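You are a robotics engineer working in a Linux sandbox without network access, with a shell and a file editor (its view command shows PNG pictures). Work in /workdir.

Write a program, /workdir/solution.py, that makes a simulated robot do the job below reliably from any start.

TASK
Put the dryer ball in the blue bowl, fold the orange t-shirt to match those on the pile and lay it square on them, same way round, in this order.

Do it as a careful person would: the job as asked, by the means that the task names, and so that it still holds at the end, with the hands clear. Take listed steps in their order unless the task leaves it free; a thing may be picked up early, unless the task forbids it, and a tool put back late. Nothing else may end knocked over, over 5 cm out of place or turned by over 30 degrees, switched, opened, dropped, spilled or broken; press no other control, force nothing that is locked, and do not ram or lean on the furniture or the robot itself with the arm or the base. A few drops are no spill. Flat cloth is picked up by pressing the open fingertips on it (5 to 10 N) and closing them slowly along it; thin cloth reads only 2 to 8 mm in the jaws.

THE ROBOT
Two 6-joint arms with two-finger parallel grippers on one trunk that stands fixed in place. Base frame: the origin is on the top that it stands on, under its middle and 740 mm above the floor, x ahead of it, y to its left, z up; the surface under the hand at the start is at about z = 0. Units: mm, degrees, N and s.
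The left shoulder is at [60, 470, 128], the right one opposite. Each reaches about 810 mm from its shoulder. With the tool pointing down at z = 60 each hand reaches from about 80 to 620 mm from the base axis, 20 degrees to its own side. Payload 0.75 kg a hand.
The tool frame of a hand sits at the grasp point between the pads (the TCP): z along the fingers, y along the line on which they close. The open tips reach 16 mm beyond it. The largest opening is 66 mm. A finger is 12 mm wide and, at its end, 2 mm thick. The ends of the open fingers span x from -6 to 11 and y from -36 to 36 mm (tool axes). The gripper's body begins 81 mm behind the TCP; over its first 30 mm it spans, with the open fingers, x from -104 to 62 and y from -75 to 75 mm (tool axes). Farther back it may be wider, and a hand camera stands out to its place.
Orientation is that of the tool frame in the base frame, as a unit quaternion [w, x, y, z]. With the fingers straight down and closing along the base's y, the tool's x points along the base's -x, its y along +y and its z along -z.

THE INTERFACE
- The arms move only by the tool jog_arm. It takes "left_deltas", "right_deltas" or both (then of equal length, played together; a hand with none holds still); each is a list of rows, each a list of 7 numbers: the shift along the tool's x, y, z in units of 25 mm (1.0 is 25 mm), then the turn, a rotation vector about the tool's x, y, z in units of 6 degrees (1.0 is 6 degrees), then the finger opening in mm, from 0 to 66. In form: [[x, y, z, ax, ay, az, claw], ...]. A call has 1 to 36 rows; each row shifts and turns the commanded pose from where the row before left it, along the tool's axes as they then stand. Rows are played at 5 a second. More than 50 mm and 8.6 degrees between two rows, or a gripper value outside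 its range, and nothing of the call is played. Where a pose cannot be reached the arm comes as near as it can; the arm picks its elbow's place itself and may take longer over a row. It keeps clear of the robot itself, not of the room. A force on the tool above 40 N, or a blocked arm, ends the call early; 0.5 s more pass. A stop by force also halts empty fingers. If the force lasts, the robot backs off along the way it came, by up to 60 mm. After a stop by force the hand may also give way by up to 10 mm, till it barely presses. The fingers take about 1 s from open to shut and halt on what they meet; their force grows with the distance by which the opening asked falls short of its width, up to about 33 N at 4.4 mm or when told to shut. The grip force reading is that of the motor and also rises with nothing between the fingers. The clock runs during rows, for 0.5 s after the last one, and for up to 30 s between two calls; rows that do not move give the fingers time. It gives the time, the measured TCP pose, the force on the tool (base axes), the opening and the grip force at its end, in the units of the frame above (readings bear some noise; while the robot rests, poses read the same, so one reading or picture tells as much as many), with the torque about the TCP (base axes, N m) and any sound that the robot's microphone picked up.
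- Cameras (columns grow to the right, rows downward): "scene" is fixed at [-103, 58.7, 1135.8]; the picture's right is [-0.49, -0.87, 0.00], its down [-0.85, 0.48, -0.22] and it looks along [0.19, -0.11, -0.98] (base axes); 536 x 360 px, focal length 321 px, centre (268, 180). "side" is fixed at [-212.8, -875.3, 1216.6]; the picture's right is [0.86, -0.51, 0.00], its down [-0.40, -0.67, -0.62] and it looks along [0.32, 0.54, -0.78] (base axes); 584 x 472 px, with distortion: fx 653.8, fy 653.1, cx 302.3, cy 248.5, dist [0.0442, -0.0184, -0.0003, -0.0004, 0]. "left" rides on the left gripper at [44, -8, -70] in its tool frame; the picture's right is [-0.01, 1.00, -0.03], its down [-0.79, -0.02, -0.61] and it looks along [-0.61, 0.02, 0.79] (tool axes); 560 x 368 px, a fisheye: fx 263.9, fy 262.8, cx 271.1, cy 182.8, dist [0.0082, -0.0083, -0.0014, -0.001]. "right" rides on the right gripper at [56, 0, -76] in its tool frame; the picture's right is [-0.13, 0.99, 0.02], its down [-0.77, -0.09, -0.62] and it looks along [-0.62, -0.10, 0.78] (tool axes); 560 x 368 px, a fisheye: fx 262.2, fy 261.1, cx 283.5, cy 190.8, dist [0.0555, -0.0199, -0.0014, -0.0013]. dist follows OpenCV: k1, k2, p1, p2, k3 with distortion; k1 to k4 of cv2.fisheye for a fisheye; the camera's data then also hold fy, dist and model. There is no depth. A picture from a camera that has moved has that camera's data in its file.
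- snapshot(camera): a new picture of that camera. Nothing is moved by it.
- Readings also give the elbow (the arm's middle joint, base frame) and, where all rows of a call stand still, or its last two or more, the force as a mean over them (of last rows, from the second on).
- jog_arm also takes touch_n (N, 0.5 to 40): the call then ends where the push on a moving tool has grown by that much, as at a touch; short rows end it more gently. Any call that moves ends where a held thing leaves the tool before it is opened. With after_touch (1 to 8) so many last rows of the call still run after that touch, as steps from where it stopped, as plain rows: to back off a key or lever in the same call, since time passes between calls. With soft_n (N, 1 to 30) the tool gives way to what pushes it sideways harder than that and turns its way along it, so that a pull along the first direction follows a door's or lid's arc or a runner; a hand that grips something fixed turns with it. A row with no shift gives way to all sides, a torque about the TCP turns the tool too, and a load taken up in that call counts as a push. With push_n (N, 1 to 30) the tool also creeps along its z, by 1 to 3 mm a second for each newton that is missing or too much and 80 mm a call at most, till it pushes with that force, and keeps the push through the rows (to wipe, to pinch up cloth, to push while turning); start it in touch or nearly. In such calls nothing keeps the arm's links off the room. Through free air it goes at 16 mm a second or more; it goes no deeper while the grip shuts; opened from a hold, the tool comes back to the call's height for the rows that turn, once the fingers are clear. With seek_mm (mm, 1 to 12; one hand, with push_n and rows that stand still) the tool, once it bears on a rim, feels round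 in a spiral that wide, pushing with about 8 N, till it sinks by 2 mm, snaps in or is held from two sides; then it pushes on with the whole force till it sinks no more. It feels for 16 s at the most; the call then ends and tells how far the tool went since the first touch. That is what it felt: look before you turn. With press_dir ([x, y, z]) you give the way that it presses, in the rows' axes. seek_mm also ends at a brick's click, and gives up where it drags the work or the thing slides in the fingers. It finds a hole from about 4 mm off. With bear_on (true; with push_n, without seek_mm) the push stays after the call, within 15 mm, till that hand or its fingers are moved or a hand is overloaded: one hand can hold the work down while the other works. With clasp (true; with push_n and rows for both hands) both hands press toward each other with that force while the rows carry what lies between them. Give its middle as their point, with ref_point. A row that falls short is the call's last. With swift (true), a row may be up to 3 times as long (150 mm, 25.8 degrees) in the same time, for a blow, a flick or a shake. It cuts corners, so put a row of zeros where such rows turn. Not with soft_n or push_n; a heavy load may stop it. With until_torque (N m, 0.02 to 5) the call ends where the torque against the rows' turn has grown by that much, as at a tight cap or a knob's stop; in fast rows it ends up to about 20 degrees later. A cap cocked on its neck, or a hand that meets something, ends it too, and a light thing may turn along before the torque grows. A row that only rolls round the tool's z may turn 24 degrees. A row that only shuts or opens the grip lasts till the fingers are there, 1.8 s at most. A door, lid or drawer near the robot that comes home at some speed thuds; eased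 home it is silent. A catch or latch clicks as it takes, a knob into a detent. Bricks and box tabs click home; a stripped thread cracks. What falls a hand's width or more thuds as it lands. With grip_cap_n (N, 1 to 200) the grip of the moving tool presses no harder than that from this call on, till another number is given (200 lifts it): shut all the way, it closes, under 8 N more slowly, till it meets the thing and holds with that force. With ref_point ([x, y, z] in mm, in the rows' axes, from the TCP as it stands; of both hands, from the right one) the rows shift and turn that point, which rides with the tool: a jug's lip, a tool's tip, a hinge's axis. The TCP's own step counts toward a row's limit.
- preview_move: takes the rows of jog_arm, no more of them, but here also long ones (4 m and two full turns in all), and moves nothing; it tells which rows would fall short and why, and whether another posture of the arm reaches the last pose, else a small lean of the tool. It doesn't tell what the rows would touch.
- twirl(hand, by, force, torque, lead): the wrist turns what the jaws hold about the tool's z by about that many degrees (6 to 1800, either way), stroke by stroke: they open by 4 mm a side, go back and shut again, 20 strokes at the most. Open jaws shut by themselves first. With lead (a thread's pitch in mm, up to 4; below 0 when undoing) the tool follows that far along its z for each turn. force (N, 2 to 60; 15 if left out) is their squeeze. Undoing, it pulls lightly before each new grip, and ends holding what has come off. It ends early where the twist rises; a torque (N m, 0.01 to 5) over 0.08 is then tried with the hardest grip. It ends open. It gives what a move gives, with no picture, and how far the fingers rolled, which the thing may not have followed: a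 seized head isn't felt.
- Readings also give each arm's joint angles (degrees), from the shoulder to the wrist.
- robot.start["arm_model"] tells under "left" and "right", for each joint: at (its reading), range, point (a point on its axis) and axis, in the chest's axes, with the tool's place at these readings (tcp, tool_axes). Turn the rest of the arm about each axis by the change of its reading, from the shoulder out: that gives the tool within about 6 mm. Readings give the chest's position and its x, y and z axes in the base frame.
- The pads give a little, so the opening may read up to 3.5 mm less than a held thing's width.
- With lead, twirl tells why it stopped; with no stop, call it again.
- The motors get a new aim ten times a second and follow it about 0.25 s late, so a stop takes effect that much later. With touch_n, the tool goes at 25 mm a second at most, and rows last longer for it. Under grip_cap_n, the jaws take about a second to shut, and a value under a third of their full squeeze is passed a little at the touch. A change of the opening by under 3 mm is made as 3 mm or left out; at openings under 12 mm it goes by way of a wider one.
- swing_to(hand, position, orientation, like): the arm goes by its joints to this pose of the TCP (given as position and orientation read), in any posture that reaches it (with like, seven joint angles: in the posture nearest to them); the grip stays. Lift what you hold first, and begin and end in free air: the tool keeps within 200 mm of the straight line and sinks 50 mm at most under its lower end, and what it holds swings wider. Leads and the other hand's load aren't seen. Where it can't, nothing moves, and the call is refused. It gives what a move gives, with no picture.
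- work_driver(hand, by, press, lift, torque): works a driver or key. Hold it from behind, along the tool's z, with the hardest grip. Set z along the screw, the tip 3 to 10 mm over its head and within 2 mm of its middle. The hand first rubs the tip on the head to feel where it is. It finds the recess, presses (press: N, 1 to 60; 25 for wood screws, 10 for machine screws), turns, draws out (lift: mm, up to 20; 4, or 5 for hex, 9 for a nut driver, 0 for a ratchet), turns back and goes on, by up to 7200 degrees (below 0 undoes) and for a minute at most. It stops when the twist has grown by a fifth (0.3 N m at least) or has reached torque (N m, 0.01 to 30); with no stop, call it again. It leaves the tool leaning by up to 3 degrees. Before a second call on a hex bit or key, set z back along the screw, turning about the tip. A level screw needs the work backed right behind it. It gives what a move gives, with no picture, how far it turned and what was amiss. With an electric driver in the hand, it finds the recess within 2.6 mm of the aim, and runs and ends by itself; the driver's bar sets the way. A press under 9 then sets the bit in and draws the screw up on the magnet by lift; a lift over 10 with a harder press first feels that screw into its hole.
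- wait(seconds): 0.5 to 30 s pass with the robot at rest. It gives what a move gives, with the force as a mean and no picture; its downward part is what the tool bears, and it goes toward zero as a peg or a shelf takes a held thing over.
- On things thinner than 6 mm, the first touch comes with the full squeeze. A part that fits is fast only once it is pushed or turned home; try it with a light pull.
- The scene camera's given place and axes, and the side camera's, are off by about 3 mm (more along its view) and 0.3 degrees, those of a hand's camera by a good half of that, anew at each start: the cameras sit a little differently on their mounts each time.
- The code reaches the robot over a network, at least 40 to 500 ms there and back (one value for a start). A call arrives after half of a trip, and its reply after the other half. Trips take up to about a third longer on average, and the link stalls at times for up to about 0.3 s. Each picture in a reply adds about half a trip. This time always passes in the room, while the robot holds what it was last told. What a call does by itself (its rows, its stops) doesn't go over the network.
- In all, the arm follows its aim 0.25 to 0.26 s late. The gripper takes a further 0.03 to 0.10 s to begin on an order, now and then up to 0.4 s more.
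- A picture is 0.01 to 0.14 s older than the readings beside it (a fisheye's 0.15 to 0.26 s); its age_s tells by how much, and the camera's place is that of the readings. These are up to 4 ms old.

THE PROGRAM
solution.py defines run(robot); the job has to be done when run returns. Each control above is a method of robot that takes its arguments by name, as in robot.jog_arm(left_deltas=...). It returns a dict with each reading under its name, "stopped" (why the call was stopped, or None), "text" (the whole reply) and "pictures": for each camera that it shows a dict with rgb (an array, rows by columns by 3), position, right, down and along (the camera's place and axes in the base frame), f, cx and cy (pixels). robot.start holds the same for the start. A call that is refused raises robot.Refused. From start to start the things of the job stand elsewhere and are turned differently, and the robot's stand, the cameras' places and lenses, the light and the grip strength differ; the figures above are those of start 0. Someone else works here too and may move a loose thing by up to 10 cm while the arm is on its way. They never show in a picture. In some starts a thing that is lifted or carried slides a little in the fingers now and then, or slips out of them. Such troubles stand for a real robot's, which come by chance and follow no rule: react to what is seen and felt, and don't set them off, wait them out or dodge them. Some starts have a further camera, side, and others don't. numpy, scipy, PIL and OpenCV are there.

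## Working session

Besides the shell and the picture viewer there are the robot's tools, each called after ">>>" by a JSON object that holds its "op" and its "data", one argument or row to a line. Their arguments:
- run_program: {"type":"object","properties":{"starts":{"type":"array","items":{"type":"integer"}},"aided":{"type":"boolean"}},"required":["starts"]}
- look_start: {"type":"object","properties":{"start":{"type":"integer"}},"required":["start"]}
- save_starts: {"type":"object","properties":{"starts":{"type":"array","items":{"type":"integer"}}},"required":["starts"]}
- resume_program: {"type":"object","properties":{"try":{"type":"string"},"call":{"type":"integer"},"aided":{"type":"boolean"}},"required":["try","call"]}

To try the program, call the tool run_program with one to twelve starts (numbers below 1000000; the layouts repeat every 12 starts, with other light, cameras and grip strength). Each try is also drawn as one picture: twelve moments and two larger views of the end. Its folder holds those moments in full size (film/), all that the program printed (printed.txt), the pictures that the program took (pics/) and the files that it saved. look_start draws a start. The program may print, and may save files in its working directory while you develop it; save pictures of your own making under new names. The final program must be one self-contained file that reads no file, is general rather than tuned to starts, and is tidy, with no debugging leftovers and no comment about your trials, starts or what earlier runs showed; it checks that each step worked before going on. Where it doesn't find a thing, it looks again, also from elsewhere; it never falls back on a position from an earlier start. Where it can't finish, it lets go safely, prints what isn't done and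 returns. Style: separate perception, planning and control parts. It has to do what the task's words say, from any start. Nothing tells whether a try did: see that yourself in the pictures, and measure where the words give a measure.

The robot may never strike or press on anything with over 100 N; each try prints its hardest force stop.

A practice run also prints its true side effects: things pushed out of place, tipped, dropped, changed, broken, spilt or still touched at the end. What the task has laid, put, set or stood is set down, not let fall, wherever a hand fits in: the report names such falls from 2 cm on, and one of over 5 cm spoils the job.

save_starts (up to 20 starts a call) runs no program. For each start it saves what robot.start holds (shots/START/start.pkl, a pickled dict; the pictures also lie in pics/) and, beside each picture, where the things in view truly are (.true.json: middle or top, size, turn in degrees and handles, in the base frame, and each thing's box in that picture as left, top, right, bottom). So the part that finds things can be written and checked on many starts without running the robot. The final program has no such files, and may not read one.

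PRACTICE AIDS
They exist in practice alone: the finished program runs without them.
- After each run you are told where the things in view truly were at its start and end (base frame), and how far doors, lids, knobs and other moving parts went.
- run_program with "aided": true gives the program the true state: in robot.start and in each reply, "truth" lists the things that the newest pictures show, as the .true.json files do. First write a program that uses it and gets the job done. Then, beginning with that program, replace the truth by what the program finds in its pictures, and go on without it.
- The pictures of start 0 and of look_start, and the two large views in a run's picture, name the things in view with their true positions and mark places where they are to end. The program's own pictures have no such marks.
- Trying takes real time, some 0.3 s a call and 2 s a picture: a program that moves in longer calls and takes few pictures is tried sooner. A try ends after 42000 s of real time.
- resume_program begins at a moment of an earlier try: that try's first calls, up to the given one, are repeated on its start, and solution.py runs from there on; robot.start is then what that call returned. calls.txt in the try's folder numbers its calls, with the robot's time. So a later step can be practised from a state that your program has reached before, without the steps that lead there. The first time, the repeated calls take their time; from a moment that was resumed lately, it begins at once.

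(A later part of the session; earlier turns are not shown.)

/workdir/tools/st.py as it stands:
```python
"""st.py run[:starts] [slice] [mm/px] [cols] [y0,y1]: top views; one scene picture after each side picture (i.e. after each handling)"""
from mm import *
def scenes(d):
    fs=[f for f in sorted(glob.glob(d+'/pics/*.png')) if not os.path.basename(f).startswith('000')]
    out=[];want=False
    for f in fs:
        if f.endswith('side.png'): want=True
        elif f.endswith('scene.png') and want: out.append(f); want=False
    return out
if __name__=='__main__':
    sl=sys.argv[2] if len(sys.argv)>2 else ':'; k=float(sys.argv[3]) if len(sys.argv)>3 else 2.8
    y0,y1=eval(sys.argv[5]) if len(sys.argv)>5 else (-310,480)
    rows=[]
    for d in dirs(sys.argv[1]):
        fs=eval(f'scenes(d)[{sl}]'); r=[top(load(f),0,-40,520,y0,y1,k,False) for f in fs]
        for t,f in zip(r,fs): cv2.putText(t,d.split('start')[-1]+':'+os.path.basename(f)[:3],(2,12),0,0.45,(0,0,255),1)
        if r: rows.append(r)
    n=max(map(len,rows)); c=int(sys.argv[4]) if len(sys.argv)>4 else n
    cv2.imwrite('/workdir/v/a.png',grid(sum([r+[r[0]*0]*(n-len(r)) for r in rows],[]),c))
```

```bash
cd /workdir && cat src/3_planning.py
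```

```text
# ======================================================================================
# Planning
# ======================================================================================

WIDE_OPEN = 66.0
TRAVEL_HEIGHT = 110.0
SLIDE_RADIUS = 300.0
HEM_LINE = TRUNK_RADIUS + 27
HEM_INSET = 20.0
V = dict(s2=0, t1=0, t2=2, t3=20, inset=36, level=335, ws=160, wh=154, rise=1.15, depth=25, short=10, extra=12)

Waypoint = namedtuple("Waypoint", "tip turn opening speed", defaults=(None, None, None, 220.0))
# For each hand, the waypoints on which its fingers close along a surface, and those that follow.
Handling = namedtuple("Handling", "grips paths")

# Half of a spread t-shirt's outline, from the middle of its hem to the middle of its neck.
SHIRT_SHAPE = np.array([(0, 0), (0, 168), (70, 168), (265, 160), (268, 195), (352, 225), (405, 140), (420, 60),
                        (408, 0)], float)
# Outer points of the gripper's body, in tool axes from the fingertips.
GRIPPER_BODY = np.array([(-104, 0, -97), (-50, 0, -97), (0, 75, -97), (0, -75, -97), (62, 0, -97)], float)


def nearest_hand(point):
    return min(HANDS, key=lambda hand: reach(hand, point))


def yaw_closing_along(hand, point, direction, roll=0.0):
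    """Of the two yaws that close the fingers along a bearing, the one nearer to a wrist roll."""
    wanted = reach_bearing(hand, point) + roll
    return wanted + wrapped(direction - 90 - wanted, 180)


def clears_trunk(hand, tip, turn, opening):
    """Whether fingertips, gripper and forearm keep clear of the trunk, which thins upward."""
    fingertips = tip + turn.apply([(0, side * opening / 2, 0) for side in (1, -1)])
    forearm = np.linspace(*Posture(hand, tip, turn).pivots[2:4], 12)
    return all(np.linalg.norm(points[:, :2], axis=1).min() > least for points, least in (
        (fingertips, TRUNK_RADIUS + 20), (tip + turn.apply(GRIPPER_BODY), TRUNK_RADIUS), (forearm, 40)))


def standing_turn(hand, spot, closing, least_lean=0, opening=36.0):
    """A turn with both fingertips on the table, closing as nearly along a bearing as reach allows."""
    def awkwardness(option):
        side, skew, lean = option
        return abs(skew) + 0.7 * lean + 0.03 * abs(wrapped(closing + side - reach_bearing(hand, spot)))

    sides = [side for side in (90, -90) if not least_lean or heading(closing + side)[1] * SIDE[hand] < 0]
    tip = at_height(spot, 0)
    beyond = tip + at_height(12 * heading(reach_bearing(hand, spot)), 0)
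    for side, skew, lean in sorted(product(sides, range(-60, 61, 5), range(least_lean, 43, 2)),
                                   key=awkwardness):
        turn = tool(closing + side + skew, lean, closing + side + skew)
        if Posture(hand, beyond, turn).feasible() and clears_trunk(hand, tip, turn, opening):
            return turn
    raise Setback(f"the {hand} hand cannot stand at {np.round(spot[:2])}")


def share_out(things, places):
    """Give one of two things to each hand, so that the arms do not cross."""
    def effort(hands):
        return sum(reach(hand, place) ** 2 for hand, place in zip(hands, places))
    return dict(zip(min((HANDS, HANDS[::-1]), key=effort), things))


def parked(hand):
    tip = SHOULDER[hand] + [280, 30 * SIDE[hand], 70]
    return Waypoint(tip, tool(reach_bearing(hand, tip)))


def viewpoint(hand, point):
    """A high pose from which the hand's camera looks down on a point, clear of the fingers."""
    yaw = 90 * round((reach_bearing(hand, point) + 120 * SIDE[hand]) / 90)
    turn = tool(yaw, 20, yaw + 180)
    for height in range(470, 290, -20):
        tip = at_height(point + 18 * heading(yaw), height) + turn.apply([-50.0, 0.0, 88.0])
        if Posture(hand, tip, turn).stretch < 580:
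            break
    return Waypoint(tip, turn, WIDE_OPEN)


def route(hand, start, goal, height=TRAVEL_HEIGHT):
    """Up, across and down again; in front of the trunk, and without winding the wrist up."""
    first, last = (at_height(end.tip, max(end.tip[2], height)) for end in (start, goal))
    middle = (first + last) / 2
    if first[1] * last[1] < 0:
        middle[0] = max(middle[0], 170)
    roll = np.mean([wrapped(yaw_of(end.turn) - reach_bearing(hand, end.tip)) for end in (start, goal)])
    return [Waypoint(first, speed=goal.speed),
            Waypoint(middle, tool(reach_bearing(hand, middle) + roll), goal.opening, goal.speed),
            goal._replace(tip=last), goal._replace(speed=min(goal.speed, 170))]


class Room:
    """The free room on the table."""

    def __init__(self, edge, bowl, pile):
        self.edge, self.bowl, self.pile = edge, bowl, pile
        rounds = [bowl, Round(np.zeros(2), TRUNK_RADIUS),
                  *(Round(SHOULDER[hand][:2], ARM_FOOT_RADIUS) for hand in HANDS)]
        self.centres, self.radii = (np.array(part) for part in zip(*rounds))

    def clearance(self, points):
        """The distance to the nearest thing that stands on the table; negative inside it."""
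        rounds = np.linalg.norm(points[..., None, :] - self.centres, axis=-1) - self.radii
        beyond = np.abs(self.pile.frame.to_local(points)) - np.array(self.pile[1:]) / 2 - 8
        pile = np.linalg.norm(np.maximum(beyond, 0), axis=-1) + np.minimum(beyond.max(axis=-1), 0)
        return np.minimum(rounds.min(axis=-1), pile)

    def overhang(self, points):
        return self.edge.to_local(points)[..., 0]

    def handover_spot(self, shirt):
        """A free spot that both hands reach."""
        free = np.minimum.reduce([self.clearance(GRID), -self.overhang(GRID) - 20, GRID[..., 0] - 60,
                                  CELL * ndimage.distance_transform_edt(~shirt.mask)])
        stretch = np.maximum(*(reach(hand, GRID) for hand in HANDS))
        merit = np.minimum(free, 65) - 0.02 * stretch - 0.4 * np.maximum(stretch - 570, 0)
        return GRID[np.unravel_index(np.argmax(merit), merit.shape)]

    def lane(self, x):
        """The free stretch across the table, as its lowest and highest y, at a distance ahead."""
        ys = np.arange(-300.0, 301.0, 4.0)
        points = level_points(x + np.arange(-50, 51, 25), ys, 0)[..., :2]
        free = ys[largest(self.clearance(points).min(axis=0) > 10)]
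        return free[0], free[-1]

    def crowding(self, place):
        """How badly a shirt that is spread along a frame is hemmed in."""
        half = np.concatenate([np.linspace(a, b, 5) for a, b in zip(SHIRT_SHAPE[1:], SHIRT_SHAPE[2:])])
        shape = place.to_world(np.concatenate([half, half * [1, -1]]))
        return np.sum(np.maximum(24 - self.clearance(shape), 0) ** 2)

    def folding_place(self):
        """Where the spread shirt fits best: a frame from its hem, by the trunk, to its neck."""
        def cost(place):
            return (self.crowding(place) + 3 * (place.angle - self.edge.angle / 2) ** 2
                    + 0.15 * place.origin[1] ** 2 + 0.3 * max(place.point(290, 0)[1], 0) ** 2)

        return min((Frame((HEM_LINE, y), angle) for y in range(-40, 61, 4) for angle in range(-7, 8)), key=cost)

    def slide_for_room(self):
        """How far the pile has to slide aside, so that the shirt can be spread."""
        def cost(distance):
            room = Room(self.edge, self.bowl, slid(self.pile, 0, distance))
            return room.crowding(room.folding_place()) + 1500 * (distance > 0) + 3 * distance

        return min(range(0, 161, 20), key=cost)


def face_grip(spot, turn, opening):
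    """Both fingers gather the cloth toward a spot."""
    return [Waypoint(at_height(spot, 0), turn, width) for width in np.linspace(opening, 0, 5)]


def edge_grip(held, outward, span, turn):
    """One finger stays on the cloth; the other comes from beyond its edge and sweeps that up."""
    return [Waypoint(at_height(held[:2] + width / 2 * heading(outward), 0), turn, width)
            for width in np.linspace(min(span, WIDE_OPEN), 0, 5)]


def plough_grip(edge, inward, yaw, opening, thickness):
    """One finger pins several layers down; the other, kept lower, ploughs their edge up to it."""
    least_tilt = np.degrees(np.arcsin(thickness / opening))
    held = edge + (np.sqrt(opening**2 - thickness**2) - 4) * heading(inward)
    grip = []
    for share in np.linspace(0, 1, 9):
        width, tilt = opening * (1 - share), least_tilt + 8 * share**2
        back, up = heading(tilt) * width / 2
        tip = at_height(held + (min(24 * share, 6) - back) * heading(inward), up)
        grip.append(Waypoint(tip, tool(yaw, tilt, inward), width))
    return grip


def side_grips(shirt, frame, opening, thickness):
    """Grips on both sides of the cloth, abreast of a frame that points away from its nearer end."""
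    along, across = frame.to_local(shirt.outline.points).T
    grips = {}
    for hand in HANDS:
        side = SIDE[hand] * np.sign(frame.across[1])
        edge = frame.to_world((0, side * (side * across[np.abs(along) < 8]).max()))
        grips[hand] = plough_grip(edge, frame.angle - 90 * side, frame.angle + 180, opening, thickness)
    return grips


def taut(grips, frame, pull):
    """How far to the left of a frame each hand must be to pull the cloth between the grips taut."""
    return {hand: frame.to_local(grip[-1].tip)[1] + pull * SIDE[hand] for hand, grip in grips.items()}


def rolled(hand, ahead, roll, lean):
    """A hand that points inward from its side of a bearing, rolled over about its fingers."""
    return tool(ahead - roll * SIDE[hand], lean, ahead - 90 * SIDE[hand])


def fullest_roll(hand, tip, ahead, lean):
    """How far the wrist lets such a hand roll over."""
    return max((roll for roll in range(90, 161, 5)
                if 0 < SIDE[hand] * Posture(hand, tip, rolled(hand, ahead, roll, lean)).roll < 164), default=90)


def stretching(shirt, room):
    """Hold a heap up by its sleeves, then draw it on to the table toward the robot."""
    cuffs = find_sleeves(shirt.outline)
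    centre = np.mean([cuff.origin for cuff in cuffs], axis=0)
    low, high = room.lane(150)
    middle = np.clip((max(low, room.lane(340)[0]) + min(high, room.lane(340)[1])) / 2, -60, 60)
    grips, paths = {}, {}
    for hand, cuff in share_out(cuffs, [cuff.origin for cuff in cuffs]).items():
        spot = cuff.to_world((-28, 0))
        yaw = yaw_closing_along(hand, spot, cuff.angle + 90, -50)
        grips[hand] = face_grip(spot, tool(yaw), 50.0)
        wide = middle + 215 * SIDE[hand]
        end = np.clip(wide, low + 25, high - 25)
        turn = tool(yaw + np.clip(wrapped(-90 - yaw), -35, 35), 20, -70 * SIDE[hand])
        paths[hand] = [Waypoint(at_height(centre + 1.2 * (spot - centre), 150))]
        paths[hand] += [Waypoint(np.array(tip, float), turn) for tip in (
            (330, wide, 340), (440, wide, 320), (380, wide, 180), (230, (wide + end) / 2, 105),
            (160, end, 65), (150, end, 15))]
    return Handling(grips, paths)


def spreading(shirt, body, room):
    """Lift the shirt by its hem, let it down beyond the table's edge and draw it in over that."""
    hem, place, grips, paths = body.frame, room.folding_place(), {}, {}
    for hand in HANDS:
        side = SIDE[hand] * np.sign(hem.across[1])
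        corner = Frame(find_corner(shirt, hem, side * hem.across - hem.along).origin, hem.angle)
        along, inside, skew = [(20, 11, 0), (14, 13, 35), (24, 16, 0)][V['s2']]
        held, outward = corner.point(along, -side * inside), hem.angle + side * (180 - skew)
        grips[hand] = edge_grip(held, outward, shirt.extent(held, outward) + 8, tool(outward + 90 * side, 10, outward + 90 * side))
    half = np.linalg.norm(grips["left"][-1].tip - grips["right"][-1].tip) / 2 + V['t1']
    brink = -room.overhang(place.origin)
    for hand, grip in grips.items():
        inward = place.angle - 90 * SIDE[hand]
        paths[hand] = [Waypoint(grip[-1].tip + at_height(60 * hem.along, 200))]
        paths[hand] += [Waypoint(place.point(along, half * SIDE[hand], z), swung(lean, place.angle) * tool(inward, 18, inward))
                        for along, z, lean in ((brink - 90, 470, 0), (brink + 30, 455, 0), (brink + 30, 250, 0),
                                               (brink - 40, 95, 10), (80, 55, 20), (13, 30, 20), (5, 11, 20))]
    return Handling(grips, paths)


def arch(start, end, rise, first_turn, last_turn):
    """The path on which an edge of cloth is turned over."""
    spin = (last_turn * first_turn.inv()).as_rotvec()
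    path = []
    for angle in range(30, 181, 30):
        cos, sin = heading(angle)
        tip = start + (end - start) * (1 - cos) / 2 + rise * np.linalg.norm(end - start) / 2 * sin * UP
        turn = Rotation.from_rotvec(np.clip((angle - 30) / 130, 0, 1) * spin) * first_turn
        path.append(Waypoint(tip, turn, speed=130))
    return path


def sleeve_fold(shirt, body, hand, room):
    """Lay a hand's sleeve over the back, and with it the upper part of that side."""
    frame, side = body.frame, SIDE[hand]
    outward, turn = frame.angle + 90 * side, tool(frame.angle)
    spots = GRID[CELL * ndimage.distance_transform_edt(shirt.mask) >= 22]
    finger = spots + 34 * heading(outward)
    spots = spots[(room.clearance(finger) > 16) & (room.overhang(finger) < -16)]
    along, out = (frame.to_local(spots) * [1, side]).T
    best = np.argmax(out - ((along - V['level']) / 12) ** 2)
    held, depth = at_height(spots[best], 4), shirt.extent(spots[best], outward)
    doubled = np.interp(out[best] + depth - body.width / 2, (35, 65), (1, 0))
    end = frame.point(along[best], side * (V['ws'] + 6 - V['extra'] * doubled - out[best]), 22)
    log('sleeve', hand, int(along[best]), int(out[best]), depth, round(doubled, 1))
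    return Handling({hand: edge_grip(held, outward, 36, turn)},
                    {hand: arch(held, end, 0.85, turn, swung(25, outward) * turn)})


def corner_fold(shirt, body, hand):
    """Lay over the corner of the hem that a folded sleeve has left outside; None if it has not."""
    frame, side = body.frame, SIDE[hand]
    corner = find_corner(shirt, frame, side * frame.across - 0.35 * frame.along)
    if side * frame.to_local(corner.origin)[1] < shirt.extent(frame.point(200, 0), frame.angle + 90 * side) + 22:
        return None
    held, outward = corner.point(-26, 0), corner.angle - 22 * side
    grip = edge_grip(held, outward, shirt.extent(held, outward) + 13, tool(outward - 90 * side))
    end = frame.point(18, side * (V['wh'] + 18 - body.width / 2), 17)
    for back in range(0, 70, 5):
        turn = tool(frame.angle - 22 * side, 35, frame.angle + side * (90 + back))
        if clears_trunk(hand, end - [12, 0, 0], turn, 24):
            break
    log('corner', corner, back)
    return Handling({hand: grip}, {hand: arch(held + 4 * UP, end, V['rise'], grip[0].turn, turn)})


def drawing_in(shirt, strip):
    """Lift the strip's hem so high that its collar comes in from beyond the table's edge."""
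    frame, grips = strip.frame, {}
    along, across = frame.to_local(shirt.outline.points).T
    for hand, side in SIDE.items():
        out = (side * across[np.abs(along + strip.length / 2 - 30) < 10]).max() - 21
        held = frame.point(along[np.abs(side * across - out) < 7].min() + V['depth'], side * out)
        for skew in range(20, 91, 10):
            outward, yaw = frame.angle + side * (180 - skew), frame.angle + side * (90 - skew)
            grips[hand] = edge_grip(held, outward, shirt.extent(held, outward) + 8, tool(yaw, 14, yaw + 180))
            if clears_trunk(hand, *grips[hand][0][:3]):
                break
        log('skew', skew)
    return Handling(grips, {hand: [Waypoint(grip[-1].tip + at_height(15 * frame.along, 205), speed=130)]
                            for hand, grip in grips.items()})


def half_fold(grips, collar):
    """Lay the lifted hem over to just short of a frame at the collar's end."""
    paths = {}
    for hand, across in taut(grips, collar, V['t2']).items():
        upright = tool(collar.angle + 80 * SIDE[hand], 14, collar.angle - 90 * SIDE[hand])
        paths[hand] = [Waypoint(collar.point(-V['depth'] - V['short'] - back, across, z),
                                swung(lean, collar.angle + 180) * upright, speed=120)
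                       for back, z, lean in ((185, 172, 5), (92, 155, 20), (25, 104, 35), (0, 30, 40))]
    return paths


def laying_on(pile, hand, across, length, beyond):
    """The path on which a hanging parcel touches down beyond the pile's fold and is drawn on to it."""
    fold, hang = Frame(pile.frame.point(length / 2, across), pile.frame.angle), length - V['inset']
    end = fold.point(-hang, 0, PILE_TOP + 18)
    lean = np.interp(reach(hand, end), (100, 250), (0, 38))
    roll = fullest_roll(hand, end, fold.angle, lean) - 90
    path = [Waypoint(fold.point(beyond - 90, 0, PILE_TOP + hang + 30),
                     rolled(hand, fold.angle, 90 + 0.8 * roll, 55), speed=100)]
    for back, up in ((0, 1.06), (0.3, 0.76), (0.66, 0.44), (0.88, 0.2), (1, 0.1)):
        turn = rolled(hand, fold.angle, 90 + max(back, 0.8) * roll, 55 + back * (lean - 55))
        path.append(Waypoint(fold.point(beyond - back * hang, 0, PILE_TOP + 4 + up * hang), turn, speed=110))
    return path + [Waypoint(end, turn, speed=50)]


def stacking(shirt, parcel, pile, beyond):
    """Lift the parcel, which lies face down, by its collar end and lay it face up on the pile."""
    held = Frame(parcel.frame.point(parcel.length / 2 - V['inset'], 0), parcel.frame.angle)
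    grips, paths = side_grips(shirt, Frame(held.origin, held.angle + 180), 38, 9), {}
    hang = parcel.length - V['inset']
    for hand, across in taut(grips, held, V['t3']).items():
        paths[hand] = [Waypoint(held.point(-back * hang, across, z), rolled(hand, held.angle, roll, lean), speed=140)
                       for back, z, roll, lean in ((0.2, 0.55 * hang, 45, 45), (0.7, hang, 85, 55),
                                                   (0.7, PILE_TOP + hang + 30, 90, 55))]
        paths[hand] += laying_on(pile, hand, across, parcel.length, beyond)
    return Handling(grips, paths)


def slid(pile, first, last):
    """The pile after it has slid from one distance to another along its track.

    The track leads straight to the left of the pile's own place, and in a curve to its right.
    """
    def on_track(distance):
        arm = Frame((-SLIDE_RADIUS, 0), np.degrees(min(distance, 0) / SLIDE_RADIUS))
        return Frame(arm.point(SLIDE_RADIUS, max(distance, 0)), arm.angle)

    start, end = on_track(first), on_track(last)
    return pile._replace(frame=Frame(pile.frame.to_world(start.to_local(end.origin)),
                                     pile.frame.angle + end.angle - start.angle))


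def reach_beyond(pile, length, reaches):
    """How far beyond the pile's fold the right hand can take a parcel; None if not even near it."""
    return next((beyond for beyond in range(34, -21, -2)
                 if all(reaches(step.tip + [4, 4, 0], step.turn) for step in laying_on(pile, "right", -60, length, beyond)[:3])),
                None)


def slide_for_reach(pile, distance, parcel, reaches):
    """Where on its track the right hand reaches the pile, with room left beside the parcel."""
    corner = parcel.frame.point(parcel.length / 2 - V['inset'], parcel.width / 2)
    for goal in range(distance, -181, -5):
        moved = slid(pile, distance, goal)
        beyond = reach_beyond(moved, parcel.length, reaches)
        gap = -moved.frame.to_local(corner)[1] - pile.width / 2
        if beyond is not None and (beyond >= (22 if goal == distance else 30) or gap < 55):
            log('slide', goal, beyond, gap)
            return goal
    raise Setback("the pile is too far from the right hand")


def sliding(pile, first, last):
    """The path on which the left hand's open fingertips slide the pile by its lowest shirt.

    Close to the arm's foot the hand tips outward, and its fingers stand closer to stay level.
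    """
    side = np.sign(last - first)
    for tipping in range(1, 40, 2):
        path = []
        for share, gap, z, speed in ((0, 42, 45, 220), (0, 24, 9, 70), *((k / 3, 0, 9, 50) for k in range(4)),
                                     (1, 35, 20, 90)):
            frame = slid(pile, first, first + share * (last - first)).frame
            ahead = frame.angle + 90 * side
            path.append(Waypoint(frame.point(22, -side * (pile.width / 2 + 9 + gap), z),
                                 swung(-tipping, frame.angle) * tool(ahead, 28, ahead),
                                 min(WIDE_OPEN, 400 / tipping), speed))
        if all(reach("left", Posture("left", step.tip, step.turn).pivots[3]) > 200 for step in path):
            break
    return path
```

```bash
cd /workdir && cat src/4_control.py src/5_task.py src/x_debug.py exp.py
```

```text
# ======================================================================================
# Control
# ======================================================================================

ROWS_PER_SECOND, ROWS_PER_CALL = 5, 36
SHIFT_UNIT, TURN_UNIT = 25.0, 6.0
LONGEST_SHIFT, LONGEST_TURN = 46.0, 8.3


class Slip(Setback):
    """What the fingers held has left them."""


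class Arm:
    """What is known of one arm: its last command, its readings and its calibration."""

    def __init__(self, hand, reply):
        self.hand = hand
        self.calibration = Calibration(hand)
        self.read(reply)
        self.adopt_reading()
        self.opening = min(self.width, WIDE_OPEN)

    def read(self, reply):
        w, x, y, z = reply[self.hand + "_orientation"]
        turn = Rotation.from_quat([x, y, z, w])
        self.reading = np.array(reply[self.hand + "_position"]) + turn.apply(TCP_TO_TIP), turn
        self.force = np.array(reply[self.hand + "_ft_force"], float)
        self.width = float(reply[self.hand + "_grip_width"])

    def adopt_reading(self):
        self.command = self.reading

    @property
    def tip(self):
        return self.calibration.corrected(*self.reading)[0]

    @property
    def goal(self):
        return Waypoint(*self.calibration.corrected(*self.command), self.opening)

    @property
    def lag(self):
        """How far sideways the fingertips have come to rest from their command."""
        return np.clip((self.reading[0] - self.command[0])[:2], -6, 6)

    @property
    def stiffness(self):
        """Newtons for each mm by which the fingertips are commanded into the table."""
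        return float(np.clip(1.2 * (510 / reach(self.hand, self.tip)) ** 2.5, 0.5, 4.0))

    def command_for(self, tip, turn):
        """The pose to command for a true one, leaned as the reach demands; None if out of reach."""
        outward = reach_bearing(self.hand, tip)
        for lean in sorted(range(-40, 100, 2), key=abs):
            command = self.calibration.corrected(tip, swung(lean, outward) * turn, -1)
            if Posture(self.hand, *command).feasible():
                return command
        return None

    def rows_needed(self, command, speed, swift):
        shift = np.linalg.norm(command[0] - self.command[0])
        turn = np.degrees((self.command[1].inv() * command[1]).magnitude())
        fewest = max(shift / LONGEST_SHIFT, turn / LONGEST_TURN) / (2 if swift else 1)
        return int(np.ceil(max(shift * ROWS_PER_SECOND / speed, fewest, 1)))

    def rows_to(self, command, opening, count):
        """Rows that lead evenly to a new command, which then counts as given."""
        (tip, turn), first_opening = self.command, self.opening
        stride = (command[0] - tip) / count
        spin = (turn.inv() * command[1]).as_rotvec(degrees=True) / count
        step = Rotation.from_rotvec(spin, degrees=True)
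        rows = []
        for width in np.linspace(first_opening, opening, count + 1)[1:]:
            shift = turn.inv().apply(stride) + TCP_TO_TIP - step.apply(TCP_TO_TIP)
            rows.append(np.r_[shift / SHIFT_UNIT, spin / TURN_UNIT, width].tolist())
            turn = turn * step
        self.command, self.opening = command, opening
        return rows


class Rig:
    """The robot's two arms and its cameras."""

    def __init__(self, robot):
        self.robot = robot
        self.arms = {hand: Arm(hand, robot.start) for hand in HANDS}

    def picture(self, camera, outline=None, z=CLOTH_LEVEL, spread=2.5):
        """A new picture. A hand camera first calibrates its arm on the shirt's outline, if given."""
        picture = Picture(self.robot.snapshot(camera=camera)["pictures"][camera])
        arm = self.arms.get(camera)
        if arm and outline:
            arm.calibration.observe_outline(*arm.reading, picture.position, shirt_edge_rays(picture),
                                            outline, z, spread)
        if arm:
            picture.displace(*arm.calibration.error(*arm.reading))
        return picture

    def travel(self, goals, height=TRAVEL_HEIGHT):
        self.move({hand: route(hand, self.arms[hand].goal, goal, height)
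                   for hand, goal in goals.items()})

    def park(self):
        goals = {hand: parked(hand) for hand, arm in self.arms.items()
                 if np.linalg.norm(arm.tip - parked(hand).tip) > 30}
        if goals:
            self.travel(goals)

    def move(self, paths, **options):
        """Lead the hands through their waypoints, in step with each other."""
        rows = {hand: [] for hand in paths}
        legs = {hand: self._legs(hand, path) for hand, path in paths.items()}
        for index in range(max(map(len, legs.values()))):
            leg = {hand: own[min(index, len(own) - 1)] for hand, own in legs.items()}
            count = max(self.arms[hand].rows_needed(command, speed, options.get("swift"))
                        for hand, (command, _, speed) in leg.items())
            for hand, (command, opening, _) in leg.items():
                rows[hand] += self.arms[hand].rows_to(command, opening, count)
        self._play(rows, options)

    def _legs(self, hand, path):
        arm = self.arms[hand]
        last, legs = arm.goal, []
        for waypoint in path:
            last = Waypoint(*(old if new is None else new for old, new in zip(last, waypoint)))
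            command = arm.command_for(last.tip, last.turn)
            if command is None:
                raise Setback(f"the {hand} hand cannot reach {np.round(last.tip)}")
            legs.append((command, last.opening, last.speed))
        return legs

    def _play(self, rows, options):
        for first in range(0, max(map(len, rows.values())), ROWS_PER_CALL):
            part = {hand + "_deltas": own[first:first + ROWS_PER_CALL] for hand, own in rows.items()}
            reply = self.robot.jog_arm(**part, **options)
            for arm in self.arms.values():
                arm.read(reply)
            if reply["stopped"] or "out of reach" in reply["text"]:
                for hand in rows:
                    self.arms[hand].adopt_reading()
                reason = reply["stopped"] or "out of reach"
                raise (Slip if "left the tool" in reason else Setback)(f"a move was cut short ({reason})")

    def press(self, spots, force=9.0):
        """Lower the fingertips to spots on a surface, whose height is roughly known, till they bear."""
        paths = {}
        for hand, spot in spots.items():
            arm = self.arms[hand]
            aim = spot[:2] - arm.lag
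            paths[hand] = [Waypoint(at_height(aim, arm.goal.tip[2] - 4), speed=60),
                           Waypoint(at_height(aim, spot[2] + 12), speed=120),
                           Waypoint(at_height(aim, spot[2] - force / arm.stiffness), speed=50)]
        for _ in range(12):
            self.move(paths)
            paths = {}
            for hand in spots:
                arm = self.arms[hand]
                lack = force - arm.force[2]
                if not -7 < lack < 2.5:
                    deeper = lack / arm.stiffness + 1.5 * (lack > 0)
                    paths[hand] = [Waypoint(arm.goal.tip - deeper * UP)]
            if not paths:
                return
        raise Setback("the fingertips did not come to rest on the surface")

    def feel_table(self, hand, spot):
        """Touch the bare table gently, to learn its height for this arm."""
        arm = self.arms[hand]
        self.travel({hand: Waypoint(at_height(spot, 24), tool(reach_bearing(hand, spot)), 20.0)})
        idle = arm.force[2]
        for z in np.arange(14.0, -40.0, -min(4.0, 8 / arm.stiffness)):
            self.move({hand: [Waypoint(at_height(spot, z), speed=50)]})
            if arm.force[2] > idle + 6:
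                arm.calibration.observe_height(*arm.reading, 0.0)
                return
        raise Setback("the table was not felt")

    def pinch(self, grips, level=1.0):
        """Press the open fingertips on the cloth and close them slowly along it."""
        self.press({hand: grip[0].tip + level * UP for hand, grip in grips.items()})
        pressed = {hand: self.arms[hand].goal.tip - grip[0].tip for hand, grip in grips.items()}
        for _ in range(5):
            try:
                return self.move({hand: [step._replace(tip=step.tip + pressed[hand])
                                         for step in grip[1:] + 2 * grip[-1:]
                                         if step.opening <= self.arms[hand].width]
                                  for hand, grip in grips.items()})
            except Slip:
                continue  # A ridge of cloth may pop out while the rest is being gathered.
        raise Setback("the fingers could not be shut on the cloth")

    def let_go(self, hands, opening=24.0):
        """Open the fingers just enough, so that they do not plough the cloth, and draw them off."""
        goals = {hand: self.arms[hand].goal for hand in hands}
        self.move({hand: [Waypoint(opening=opening)] for hand in hands})
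        self.move({hand: [Waypoint(goal.tip + 18 * UP - 25 * goal.turn.apply(UP), speed=90)]
                   for hand, goal in goals.items()})


# ======================================================================================
# The job
# ======================================================================================

LOOKOUTS = [(290, 330), (120, 200), (300, 60), (300, -360), (120, -200), (300, -60)]
BALL_GRIP, FULL_GRIP = 14, 200


class Job:
    """The steps of the job; each one looks first and checks its result."""

    def __init__(self, robot):
        self.rig = Rig(robot)
        self.arms = self.rig.arms
        self.room = None

    # ---- looking ---------------------------------------------------------------------

    def search(self, finder, name, side, colour=None):
        """Find a thing in the scene picture, else from above with the hands.

        They look where its colour was glimpsed, or else all over the table, one side first.
        """
        self.rig.park()
        picture = self.rig.picture("scene")
        found = finder(picture)
        for lookout in sorted(LOOKOUTS, key=lambda spot: -side * spot[1]):
            if found is not None:
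                break
            spot = colour and glimpse(picture, colour, PILE_TOP)
            spot = lookout if spot is None else spot
            hand = nearest_hand(spot)
            self.rig.travel({other: viewpoint(hand, spot) if other == hand else parked(other)
                             for other in HANDS})
            picture = self.rig.picture(hand)
            found = finder(picture)
        self.rig.park()
        if found is None:
            raise Setback(f"{name} was not found")
        log("found", name, found)
        return found

    def locate_pile(self):
        return self.search(find_pile, "the pile", 1, teal)

    def locate_bowl(self):
        return self.search(find_bowl, "the blue bowl", -1, deep_blue)

    def look_at_shirt(self, z=CLOTH_LEVEL):
        """The shirt in the scene picture, filled in by the hand cameras where it is hidden."""
        self.rig.park()
        pictures = [self.rig.picture("scene")]
        shirt = Shirt(pictures, z)
        for lookout in LOOKOUTS:
            if shirt.area > 8000 and (len(shirt.cut_off) < 40 or len(pictures) > 2):
                return shirt
            spot = np.median(shirt.cut_off, axis=0) if len(shirt.cut_off) >= 40 else lookout
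            hand = nearest_hand(spot)
            self.rig.travel({hand: viewpoint(hand, np.clip(spot, (170, -400), (330, 400)))})
            pictures.append(self.rig.picture(hand, shirt.outline, z, spread=5.0))
            self.rig.park()
            shirt = Shirt(pictures, z)
        raise Setback("the orange t-shirt was not found")

    def survey(self):
        pile = self.locate_pile()
        bowl = self.locate_bowl()
        self.room = Room(self.search(find_front_edge, "the table's edge", -1), bowl, pile)

    # ---- the ball --------------------------------------------------------------------

    def put_ball_in_bowl(self):
        bowl = self.locate_bowl()
        ball = self.search(find_ball, "the dryer ball", 1)
        hand = nearest_hand(bowl.centre)
        if reach(hand, ball.centre) > 540 and nearest_hand(ball.centre) != hand:
            other = nearest_hand(ball.centre)
            spot = self.room.handover_spot(self.look_at_shirt())
            self.pick_ball(other, ball)
            self.carry_ball(other, spot)
            self.set_ball_down(other, spot, 0.0)
            ball = self.search(lambda picture: find_ball(picture, spot), "the dryer ball", 1)
        self.pick_ball(hand, ball)
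        self.carry_ball(hand, bowl.centre)
        self.set_ball_down(hand, bowl.centre, 3.0)

    def pick_ball(self, hand, ball):
        arm = self.arms[hand]
        for _ in range(4):
            yaw = reach_bearing(hand, ball.centre)
            turn = tool(yaw, -np.clip((200 - reach(hand, ball.centre)) / 4, 0, 20), yaw)
            if not clears_trunk(hand, at_height(ball.centre, 0), turn, WIDE_OPEN):
                turn = standing_turn(hand, ball.centre, yaw + 90, opening=WIDE_OPEN)
            self.rig.travel({hand: Waypoint(at_height(ball.centre, 72), turn, WIDE_OPEN)}, 95)
            ball = find_ball(self.rig.picture(hand), ball.centre)
            if ball is None:
                raise Setback("the dryer ball is no longer where it was")
            if np.linalg.norm(ball.centre - arm.tip[:2]) < 20:
                break
        spot = ball.centre - arm.lag
        self.rig.move({hand: [Waypoint(at_height(spot, 62), speed=50),
                              Waypoint(at_height(spot, ball.radius - 16), speed=70)]})
        self.rig.move({hand: [Waypoint(opening=0.0)] * 2}, grip_cap_n=BALL_GRIP)
        if arm.width < 40:
            raise Setback("the fingers missed the dryer ball")

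    def carry_ball(self, hand, spot):
        goal = Waypoint(at_height(spot, 70), tool(reach_bearing(hand, spot)), speed=130)
        self.rig.travel({hand: goal}, 100)
        if self.arms[hand].width < 35:
            raise Setback("the dryer ball slipped out")

    def set_ball_down(self, hand, spot, level):
        self.rig.press({hand: at_height(spot, level + 12)}, force=8.0)
        self.rig.move({hand: [Waypoint(opening=WIDE_OPEN)] * 2}, grip_cap_n=FULL_GRIP)
        self.rig.move({hand: [Waypoint(self.arms[hand].goal.tip + 60 * UP, speed=80)]})

    # ---- the shirt -------------------------------------------------------------------

    def take(self, shirt, grips, z=CLOTH_LEVEL, spread=2.5, level=1.0):
        self.rig.travel({hand: grip[0]._replace(tip=grip[0].tip + (z + 36) * UP)
                         for hand, grip in grips.items()})
        for hand in grips:
            self.rig.picture(hand, shirt.outline, z, spread)
        self.rig.pinch(grips, level)

    def lay(self, paths):
        self.rig.move(paths)
        self.rig.picture("side")
        self.rig.let_go(paths)

    def handle(self, shirt, handling, *sight):
        self.take(shirt, handling.grips, *sight)
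        self.lay(handling.paths)

    def slide_pile(self, pile, start, end):
        first, *rest = sliding(pile, start, end)
        self.rig.travel({"left": first}, 130)
        self.rig.move({"left": rest})
        self.rig.travel({"left": parked("left")}, 140)
# ---------------- development only
import os,time,pickle,builtins,traceback
np.set_printoptions(suppress=True,precision=1,linewidth=200)
def log(*a):
    with open('log.txt','a') as f: builtins.print(*a,file=f)
START=int(os.getcwd().split('start')[-1].split('_')[0]) if 'start' in os.getcwd() else 0
class Spy:
    def __init__(s,robot):
        s.r=robot; s.start=robot.start; s.Refused=robot.Refused; s.n=0; s.t0=time.time(); s.rig=None; s.truth=[]; s.ball=(0,0,0)
    def __getattr__(s,name):
        def call(**k):
            r=getattr(s.r,name)(**k); s.n+=1
            if name=='snapshot':
                s.truth=r.get('truth',[])
                for t in s.truth:
                    if t['name'].startswith('orange') and k['camera']=='scene': log('   truth',s.n,np.int_(t['own_corners']).tolist(),'neck',t['neck'],'open',t['lies_open'],'top',t['top_z'],'box',np.int_(t['corners'])[:,:2].tolist())
                    if t['name']=='dryer ball' and np.linalg.norm(np.subtract(t['centre'],s.ball))>1: s.ball=t['centre']; log('   true ball',t['centre'])
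            elif 'time_s' in r and s.rig:
                who='/'.join([f.name for f in traceback.extract_stack()[:-1] if f.name not in('move','_play','travel')][-2:])
                out=[]
                for h,a in s.rig.arms.items():
                    if h+'_deltas' in k or name!='jog_arm':
                        a.read(r); lean=np.degrees(np.arccos(-a.reading[1].as_matrix()[2,2]))
                        out.append(f"{h[0]}{np.int_(a.tip.round())} e{np.int_((a.reading[0]-a.command[0]).round())} F{np.int_(a.force.round())} w{a.width} L{lean:.0f}")
                log(' '.join(f"[{s.n} {r['time_s']:.0f}s/{time.time()-s.t0:.0f}] {who} {' | '.join(out)}".split()))
                extra=[l for l in r['text'].split('\n') if l and not l.startswith(('time_s','left_','right_','chest','left joints','right joints','stops so'))]
                if extra: log('   !!',extra)
            if s.rig:
                os.makedirs('st',exist_ok=True)
                pickle.dump({h:(a.command,a.opening,a.calibration.offsets,a.calibration.information,a.reading) for h,a in s.rig.arms.items()},open(f'st/{s.n}.pkl','wb'))
            return r
        return call
def resume(robot,tr,n):
    spy=Spy(robot); spy.n=n
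    if 'left_position' not in spy.start: spy.start=spy.wait(seconds=0.5)
    rig=Rig(spy); spy.rig=rig
    for h,v in pickle.load(open(f'/workdir/runs/{tr}/st/{n}.pkl','rb')).items():
        a=rig.arms[h]; a.command,a.opening,a.calibration.offsets,a.calibration.information=v[:4]
    job=Job(spy); job.rig=rig; job.arms=rig.arms; return job
RUN=int(os.path.basename(os.getcwd())[:3]) if os.path.basename(os.getcwd())[:3].isdigit() else 0

Frame.__repr__=lambda f:f'F({f.origin},{f.angle:.1f})'
def spied(robot):
    spy=Spy(robot); job=Job(spy); spy.rig=job.rig; return job

def run(robot):
    try: go(robot)
    except Exception as e: log('FAIL',traceback.format_exc()); print('FAIL',repr(e)[:90])
def prof(name,sh,F,levels):
    log('PROF',name,*[f"{sh.extent(F.point(a,0),F.angle+90):.0f}+{sh.extent(F.point(a,0),F.angle-90):.0f}" for a in levels])
def go(robot):
    j=spied(robot); rig=j.rig; k=START%12
    V.update(s2=k%2); log(V)
    j.survey(); spot=j.room.handover_spot(j.look_at_shirt())
    for h in HANDS:
        rig.feel_table(h,spot); rig.park()
    try: j.put_ball_in_bowl()
    except Setback: j.put_ball_in_bowl()
    d=j.room.slide_for_room()
    if d: j.slide_pile(j.room.pile,0,d); j.survey()
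    room=j.room
    def do(sh,H,*a,z=4):
        j.handle(sh,H,*a); return j.look_at_shirt(z)
    sh=j.look_at_shirt(); sh=do(sh,stretching(sh,room),20,8)
    sh=do(sh,spreading(sh,fit_body(sh.outline),room))
    b=fit_body(sh.outline); log(b)
    for h in HANDS:
        sh=do(sh,sleeve_fold(sh,b,h,room)); H=corner_fold(sh,b,h)
        if H: sh=do(sh,H,6,4)
        else: rig.picture('side'); rig.picture('scene')
    prof('strip',sh,b.frame,(25,110,200,280,340))
    strip=box_around(sh.mask,b.frame.angle); log('strip',strip); F=strip.frame
    H=drawing_in(sh,strip); j.take(sh,H.grips,8,4)
    rig.move(H.paths); loc=F.to_local(Shirt([rig.picture('scene')]).outline.points); log('collar',F.point(loc[:,0].max(),0))
    j.lay(half_fold(H.grips,Frame(F.point(loc[:,0].max(),0),F.angle))); sh=j.look_at_shirt(12)
    parcel=box_around(sh.mask,0); log('parcel',parcel); prof(f'parcel L{parcel.length:.0f}',sh,parcel.frame,(-85,-20,55))
    pile=home=j.locate_pile(); R=rig.arms['right'].command_for; a=slide_for_reach(pile,d,parcel,R)
    if a!=d: j.slide_pile(pile,d,a); pile=j.locate_pile()
    by=reach_beyond(pile,parcel.length,R); log('beyond',by)
    sh=do(sh,stacking(sh,parcel,pile,by),12,4,z=78); f=box_around(sh.mask,pile.frame.angle); log('final',f); rig.picture('side')
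    loc=pile.frame.to_local(sh.outline.points); prof(f'final L{f.length:.0f} W{f.width:.0f} a{f.frame.angle-pile.frame.angle:.0f} {np.int_(loc.min(0))}{np.int_(loc.max(0))}',sh,pile.frame,(80,20,-55))
    rig.travel({'left':viewpoint('left',pile.frame.origin)}); rig.picture('left'); rig.park()
    if abs(a)>15: j.slide_pile(pile,a,0)
    rig.picture('scene')
```

```bash
cd /workdir && cat tools/st2.py tools/end.py tools/fx.py tools/lg tools/pr tools/gr tools/ed.py; ls runs | tail -30; ls runs/031_start205 runs/031_start205/pics | head -80
```

```text
"""st2.py run[:starts] indices mm/px cols : chosen states + final top view"""
from st import *
k=float(sys.argv[3]); ims=[]
for d in dirs(sys.argv[1]):
    fs=scenes(d); blank=top(load(d+'/pics/000_scene.png'),0,40,530,-250,250,k,False)*0; r=[]
    for i in eval(sys.argv[2]):
        r.append(top(load(fs[i]),0,40,530,-250,250,k,False) if i<len(fs) else blank.copy())
    if 'PROF final' in open(d+'/log.txt').read():
        p=load(sorted(glob.glob(d+'/pics/*left.png'))[-1]); t=top(p,80,0,560,0,560,2,False).astype(int); c=np.argwhere(t[...,2]-t[...,0]>50).mean(0); x,y=560-2*c[0],560-2*c[1]
        r.append(cv2.resize(top(p,80,x-150,x+150,y-150,y+150,1,False),blank.shape[1::-1]))
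    else: r.append(blank.copy())
    cv2.putText(r[0],d.split('start')[-1],(2,12),0,0.45,(0,0,255),1); ims+=r
cv2.imwrite('/workdir/v/a.png',grid(ims,int(sys.argv[4])))
"""end.py run[:starts] [size] [cols]: last left-hand top view and last side crop"""
from sd import *
import json
W=int(sys.argv[2]) if len(sys.argv)>2 else 300; ims=[]
for d in dirs(sys.argv[1]):
    if 'final' not in open(d+'/log.txt').read(): continue
    f=sorted(glob.glob(d+'/pics/*left.png'))[-1]; p=load(f)
    t=top(p,80,0,560,0,560,2,False).astype(int); m=(t[...,2]-t[...,0]>50); c=np.argwhere(m).mean(0); x,y=560-2*c[0],560-2*c[1]
    t=cv2.resize(top(p,80,x-160,x+160,y-160,y+160,1,False),(W,W)); cv2.putText(t,d.split('start')[-1],(2,12),0,0.45,(0,0,255),1)
    ims+=[t,crop(sorted(glob.glob(d+'/pics/*side.png'))[-1],W,65)]
cv2.imwrite('/workdir/v/a.png',grid(ims,int(sys.argv[3]) if len(sys.argv)>3 else 6))
"""fx.py dir x0,x1,y0,y1,z0,z1 [W] [cols] [slice]: side pictures cropped to a world box"""
from mm import *
b=eval(sys.argv[2]); W=int(sys.argv[3]); ims=[]
for d in dirs(sys.argv[1]):
  fs=sorted(glob.glob(d+'/pics/*side.png'))
  for f in eval('fs[%s]'%(sys.argv[5] if len(sys.argv)>5 else ':')):
    q=project(load(f),np.array([(x,y,z) for x in b[:2] for y in b[2:4] for z in b[4:]],float)); c=(q.max(0)+q.min(0))/2; s=int(np.ptp(q,axis=0).max())
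    t=cv2.resize(cv2.getRectSubPix(cv2.imread(f),(s,s),tuple(c)),(W,W),interpolation=cv2.INTER_CUBIC); cv2.putText(t,d.split('start')[-1]+':'+os.path.basename(f)[:3],(2,12),0,0.45,(0,0,255),1); ims.append(t)
cv2.imwrite('/workdir/v/a.png',grid(ims,int(sys.argv[4])))
#!/bin/sh
# lg run_start [tail lines]
grep -v '^  File\|^    \|Traceback\|cal \|/park' /workdir/runs/$1/log.txt | tail -n ${2:-20} | cut -c1-${3:-180}
#!/bin/sh
for d in /workdir/runs/$1_start*; do echo ${d##*start} $(grep -h PROF $d/log.txt | cut -c5-); done
#!/usr/bin/env python
import re,sys,glob
for d in sorted(glob.glob(f'/workdir/runs/{sys.argv[1]}_start*')):
    out=[]
    for l in open(d+'/log.txt'):
        w=re.findall(r' w(-?[\d.]+)',l)
        if re.search(r'\] \w+/pinch',l): out.append('| '+','.join(w))
        if re.search(r'\] \w+/lay',l): out.append('>'+','.join(w))
        if '!!' in l: out.append('!'+('slip' if 'left the tool' in l else 'F' if 'force' in l else 'reach'))
    print(d.split('start')[-1],''.join(out))
import os
F={'g':'1_geometry','q':'2_perception','p':'3_planning','c':'4_control','t':'5_task','x':'x_debug'}
def path(k): return '/workdir/exp.py' if k=='e' else f'/workdir/src/{F[k]}.py'
def sub(k,a,b,c=1):
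    p=path(k); s=open(p).read(); assert a in s,(p,a); open(p,'w').write(s.replace(a,b,c))
def between(k,a,b,new):
    p=path(k); s=open(p).read(); i=s.index(a); j=s.index(b,i+1) if b else len(s); open(p,'w').write(s[:i]+new+s[j:])
028_start211
028_start212
028_start213
028_start214
028_start215
029_start204
029_start205
029_start206
029_start207
029_start208
029_start209
029_start210
029_start211
029_start212
029_start213
029_start214
029_start215
030_start204
031_start204
031_start205
031_start206
031_start207
031_start208
031_start209
031_start210
031_start211
031_start212
031_start213
031_start214
031_start215
runs/031_start205:
calls.txt
film
film.png
log.txt
pics
printed.txt
solution.py
st

runs/031_start205/pics:
000_left.json
000_left.png
000_right.json
000_right.png
000_scene.json
000_scene.png
000_side.json
000_side.png
002_scene.json
002_scene.png
003_scene.json
003_scene.png
004_scene.json
004_scene.png
005_scene.json
005_scene.png
026_scene.json
026_scene.png
027_scene.json
027_scene.png
028_scene.json
028_scene.png
030_left.json
030_left.png
043_scene.json
043_scene.png
045_right.json
045_right.png
057_scene.json
057_scene.png
059_left.json
059_left.png
060_right.json
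060_right.png
067_side.json
067_side.png
072_scene.json
072_scene.png
074_left.json
074_left.png
075_right.json
075_right.png
081_side.json
081_side.png
086_scene.json
086_scene.png
088_left.json
088_left.png
093_side.json
093_side.png
098_scene.json
098_scene.png
100_left.json
100_left.png
105_side.json
105_side.png
109_scene.json
109_scene.png
111_right.json
111_right.png
116_side.json
116_side.png
120_scene.json
120_scene.png
122_right.json
122_right.png
127_side.json
127_side.png
131_scene.json
```

```bash
cd /workdir && tools/lg 031_start207 14; tools/pr 031
```

```text
[126 270s/1149] go/lay l[402 -1 32] e[-1 -1 3] F[-14 13 1] w2.6 L38 | r[ 398 -105 32] e[-2 1 2] F[-12 -7 1] w2.2 L41
[128 272s/1189] lay/let_go l[403 -2 32] e[ 0 -2 2] F[-12 11 0] w24.3 L38 | r[ 399 -105 32] e[-1 1 2] F[-12 -7 0] w24.3 L41
[129 274s/1220] lay/let_go l[417 8 55] e[ 1 -2 -12] F[ 18 -15 -1] w24.3 L39 | r[ 416 -111 69] e[0 2 3] F[-12 -8 0] w24.3 L41
   truth 131 [[414, -67, 0], [413, -37, 10], [323, -114, 11], [356, -19, 8]] neck [428.0, -63.0, -2.0] open 0.25 top 38.0 box [[223, -140], [419, -142], [425, 20], [221, 27]]
parcel Box(frame=F([323.8 -57.8],-0.2), length=np.float64(217.56292277256497), width=np.float64(174.79703959144902))
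PROF parcel L218 85+88 87+88 85+88
   truth 132 [[414, -67, 0], [413, -37, 10], [323, -114, 11], [356, -19, 8]] neck [428.0, -63.0, -2.0] open 0.25 top 38.0 box [[223, -140], [419, -142], [425, 20], [221, 27]]
found the pile Box(frame=F([232.6 249.6],17.3), length=np.float64(213.6993098606393), width=np.float64(176.7672331844111))
slide -25 34 137.29257311199135
[133 286s/1238] go/slide_pile l[215 386 47] e[ 3 -3 2] F[2 2 2] w16.0 L37
[134 288s/1240] go/slide_pile l[224 364 12] e[-9 4 -8] F[0 1 5] w15.4 L37
   !! ['stopped in row 7 (left hand): the force on the tool passed its limit at 48 N (the readings are from after the stop); the commanded pose is now the measured one']
<run_path>.Setback: a move was cut short (stopped in row 7 (left hand): the force on the tool passed its limit at 48 N (the readings are from after the stop); the commanded pose is

204 strip 149+96 154+93 157+91 176+83 192+79 parcel L221 117+138 139+141 125+138 final L208 W153 a-19 [-143 -228][ 73 -62] 0+0 0+0 0+0
205 strip 84+75 90+80 94+84 92+85 96+84 parcel L218 91+91 91+91 92+94 final L205 W193 a9 [-114 -95][110 112] 0+0 0+0 94+93
206 strip 74+85 82+87 83+82 87+82 90+81 parcel L219 87+84 90+91 88+91 final L195 W185 a1 [-122 -97][76 88] 0+0 89+84 85+98
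207 strip 65+78 77+82 80+85 80+83 83+84 parcel L218 85+88 87+88 85+88
208 strip 71+162 74+153 73+156 74+213 76+233 parcel L224 148+85 153+143 158+103 final L208 W266 a8 [-125 -119][ 89 151] 86+63 52+103 146+105
209 strip 67+83 75+86 80+89 80+87 79+86 parcel L220 88+88 86+83 85+80 final L214 W188 a3 [-108 -101][106 90] 91+91 85+101 74+98
210 strip 77+106 80+98 83+92 82+89 82+90 parcel L219 92+89 97+97 97+98 final L228 W207 a7 [-109 -95][118 123] 3+68 120+89 101+96
211 strip 73+80 83+78 88+83 88+81 87+82 parcel L211 92+91 92+93 84+86
212 strip 69+78 78+86 82+85 86+83 90+80 parcel L226 88+85 87+88 83+82 final L216 W183 a2 [-123 -90][92 94] 0+0 95+88 83+87
213 strip 71+71 78+79 84+78 81+80 82+79 parcel L210 84+87 87+86 83+78 final L197 W187 a1 [-107 -95][93 92] 0+0 90+95 85+86
214
215 strip 64+109 72+103 75+96 77+90 80+87 parcel L213 91+89 88+88 84+85 final L216 W186 a3 [-116 -95][95 95] 0+0 93+92 83+91
```

```bash
cd /workdir/tools && rm -f ../v/a.png; python end.py 031:205,206,209,212,213,215 330 4; cd ..; for s in 205 206 209 212 213 215; do grep truth runs/031_start$s/log.txt | tail -1; done; cat runs/031_start209/printed.txt | tail -20
```

```text
   truth 147 [[208, 274, 76], [194, 308, 72], [305, 273, 73], [284, 327, 66]] neck [208.0, 280.0, 81.0] open 0.26 top 107.0 box [[170, 353], [204, 201], [405, 238], [366, 411]]
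   truth 159 [[221, 322, 69], [226, 361, 91], [288, 298, 74], [253, 357, 76]] neck [206.0, 336.0, 61.0] open 0.23 top 105.0 box [[176, 391], [203, 248], [386, 279], [359, 441]]
   truth 151 [[246, 285, 76], [224, 306, 72], [312, 271, 81], [291, 250, 92]] neck [210.0, 302.0, 68.0] open 0.25 top 104.0 box [[203, 221], [401, 203], [414, 369], [213, 375]]
   truth 153 [[226, 375, 78], [218, 391, 85], [288, 331, 82], [273, 335, 86]] neck [186.0, 370.0, 74.0] open 0.24 top 106.0 box [[191, 441], [194, 296], [388, 296], [384, 463]]
   truth 162 [[171, 273, 67], [130, 313, 67], [198, 216, 88], [188, 280, 63]] neck [108.0, 264.0, 62.0] open 0.23 top 110.0 box [[102, 347], [112, 207], [298, 206], [280, 368]]
   truth 150 [[185, 236, 61], [180, 277, 72], [259, 289, 75], [268, 262, 75]] neck [182.0, 277.0, 76.0] open 0.25 top 103.0 box [[156, 336], [186, 182], [381, 233], [345, 392]]
```

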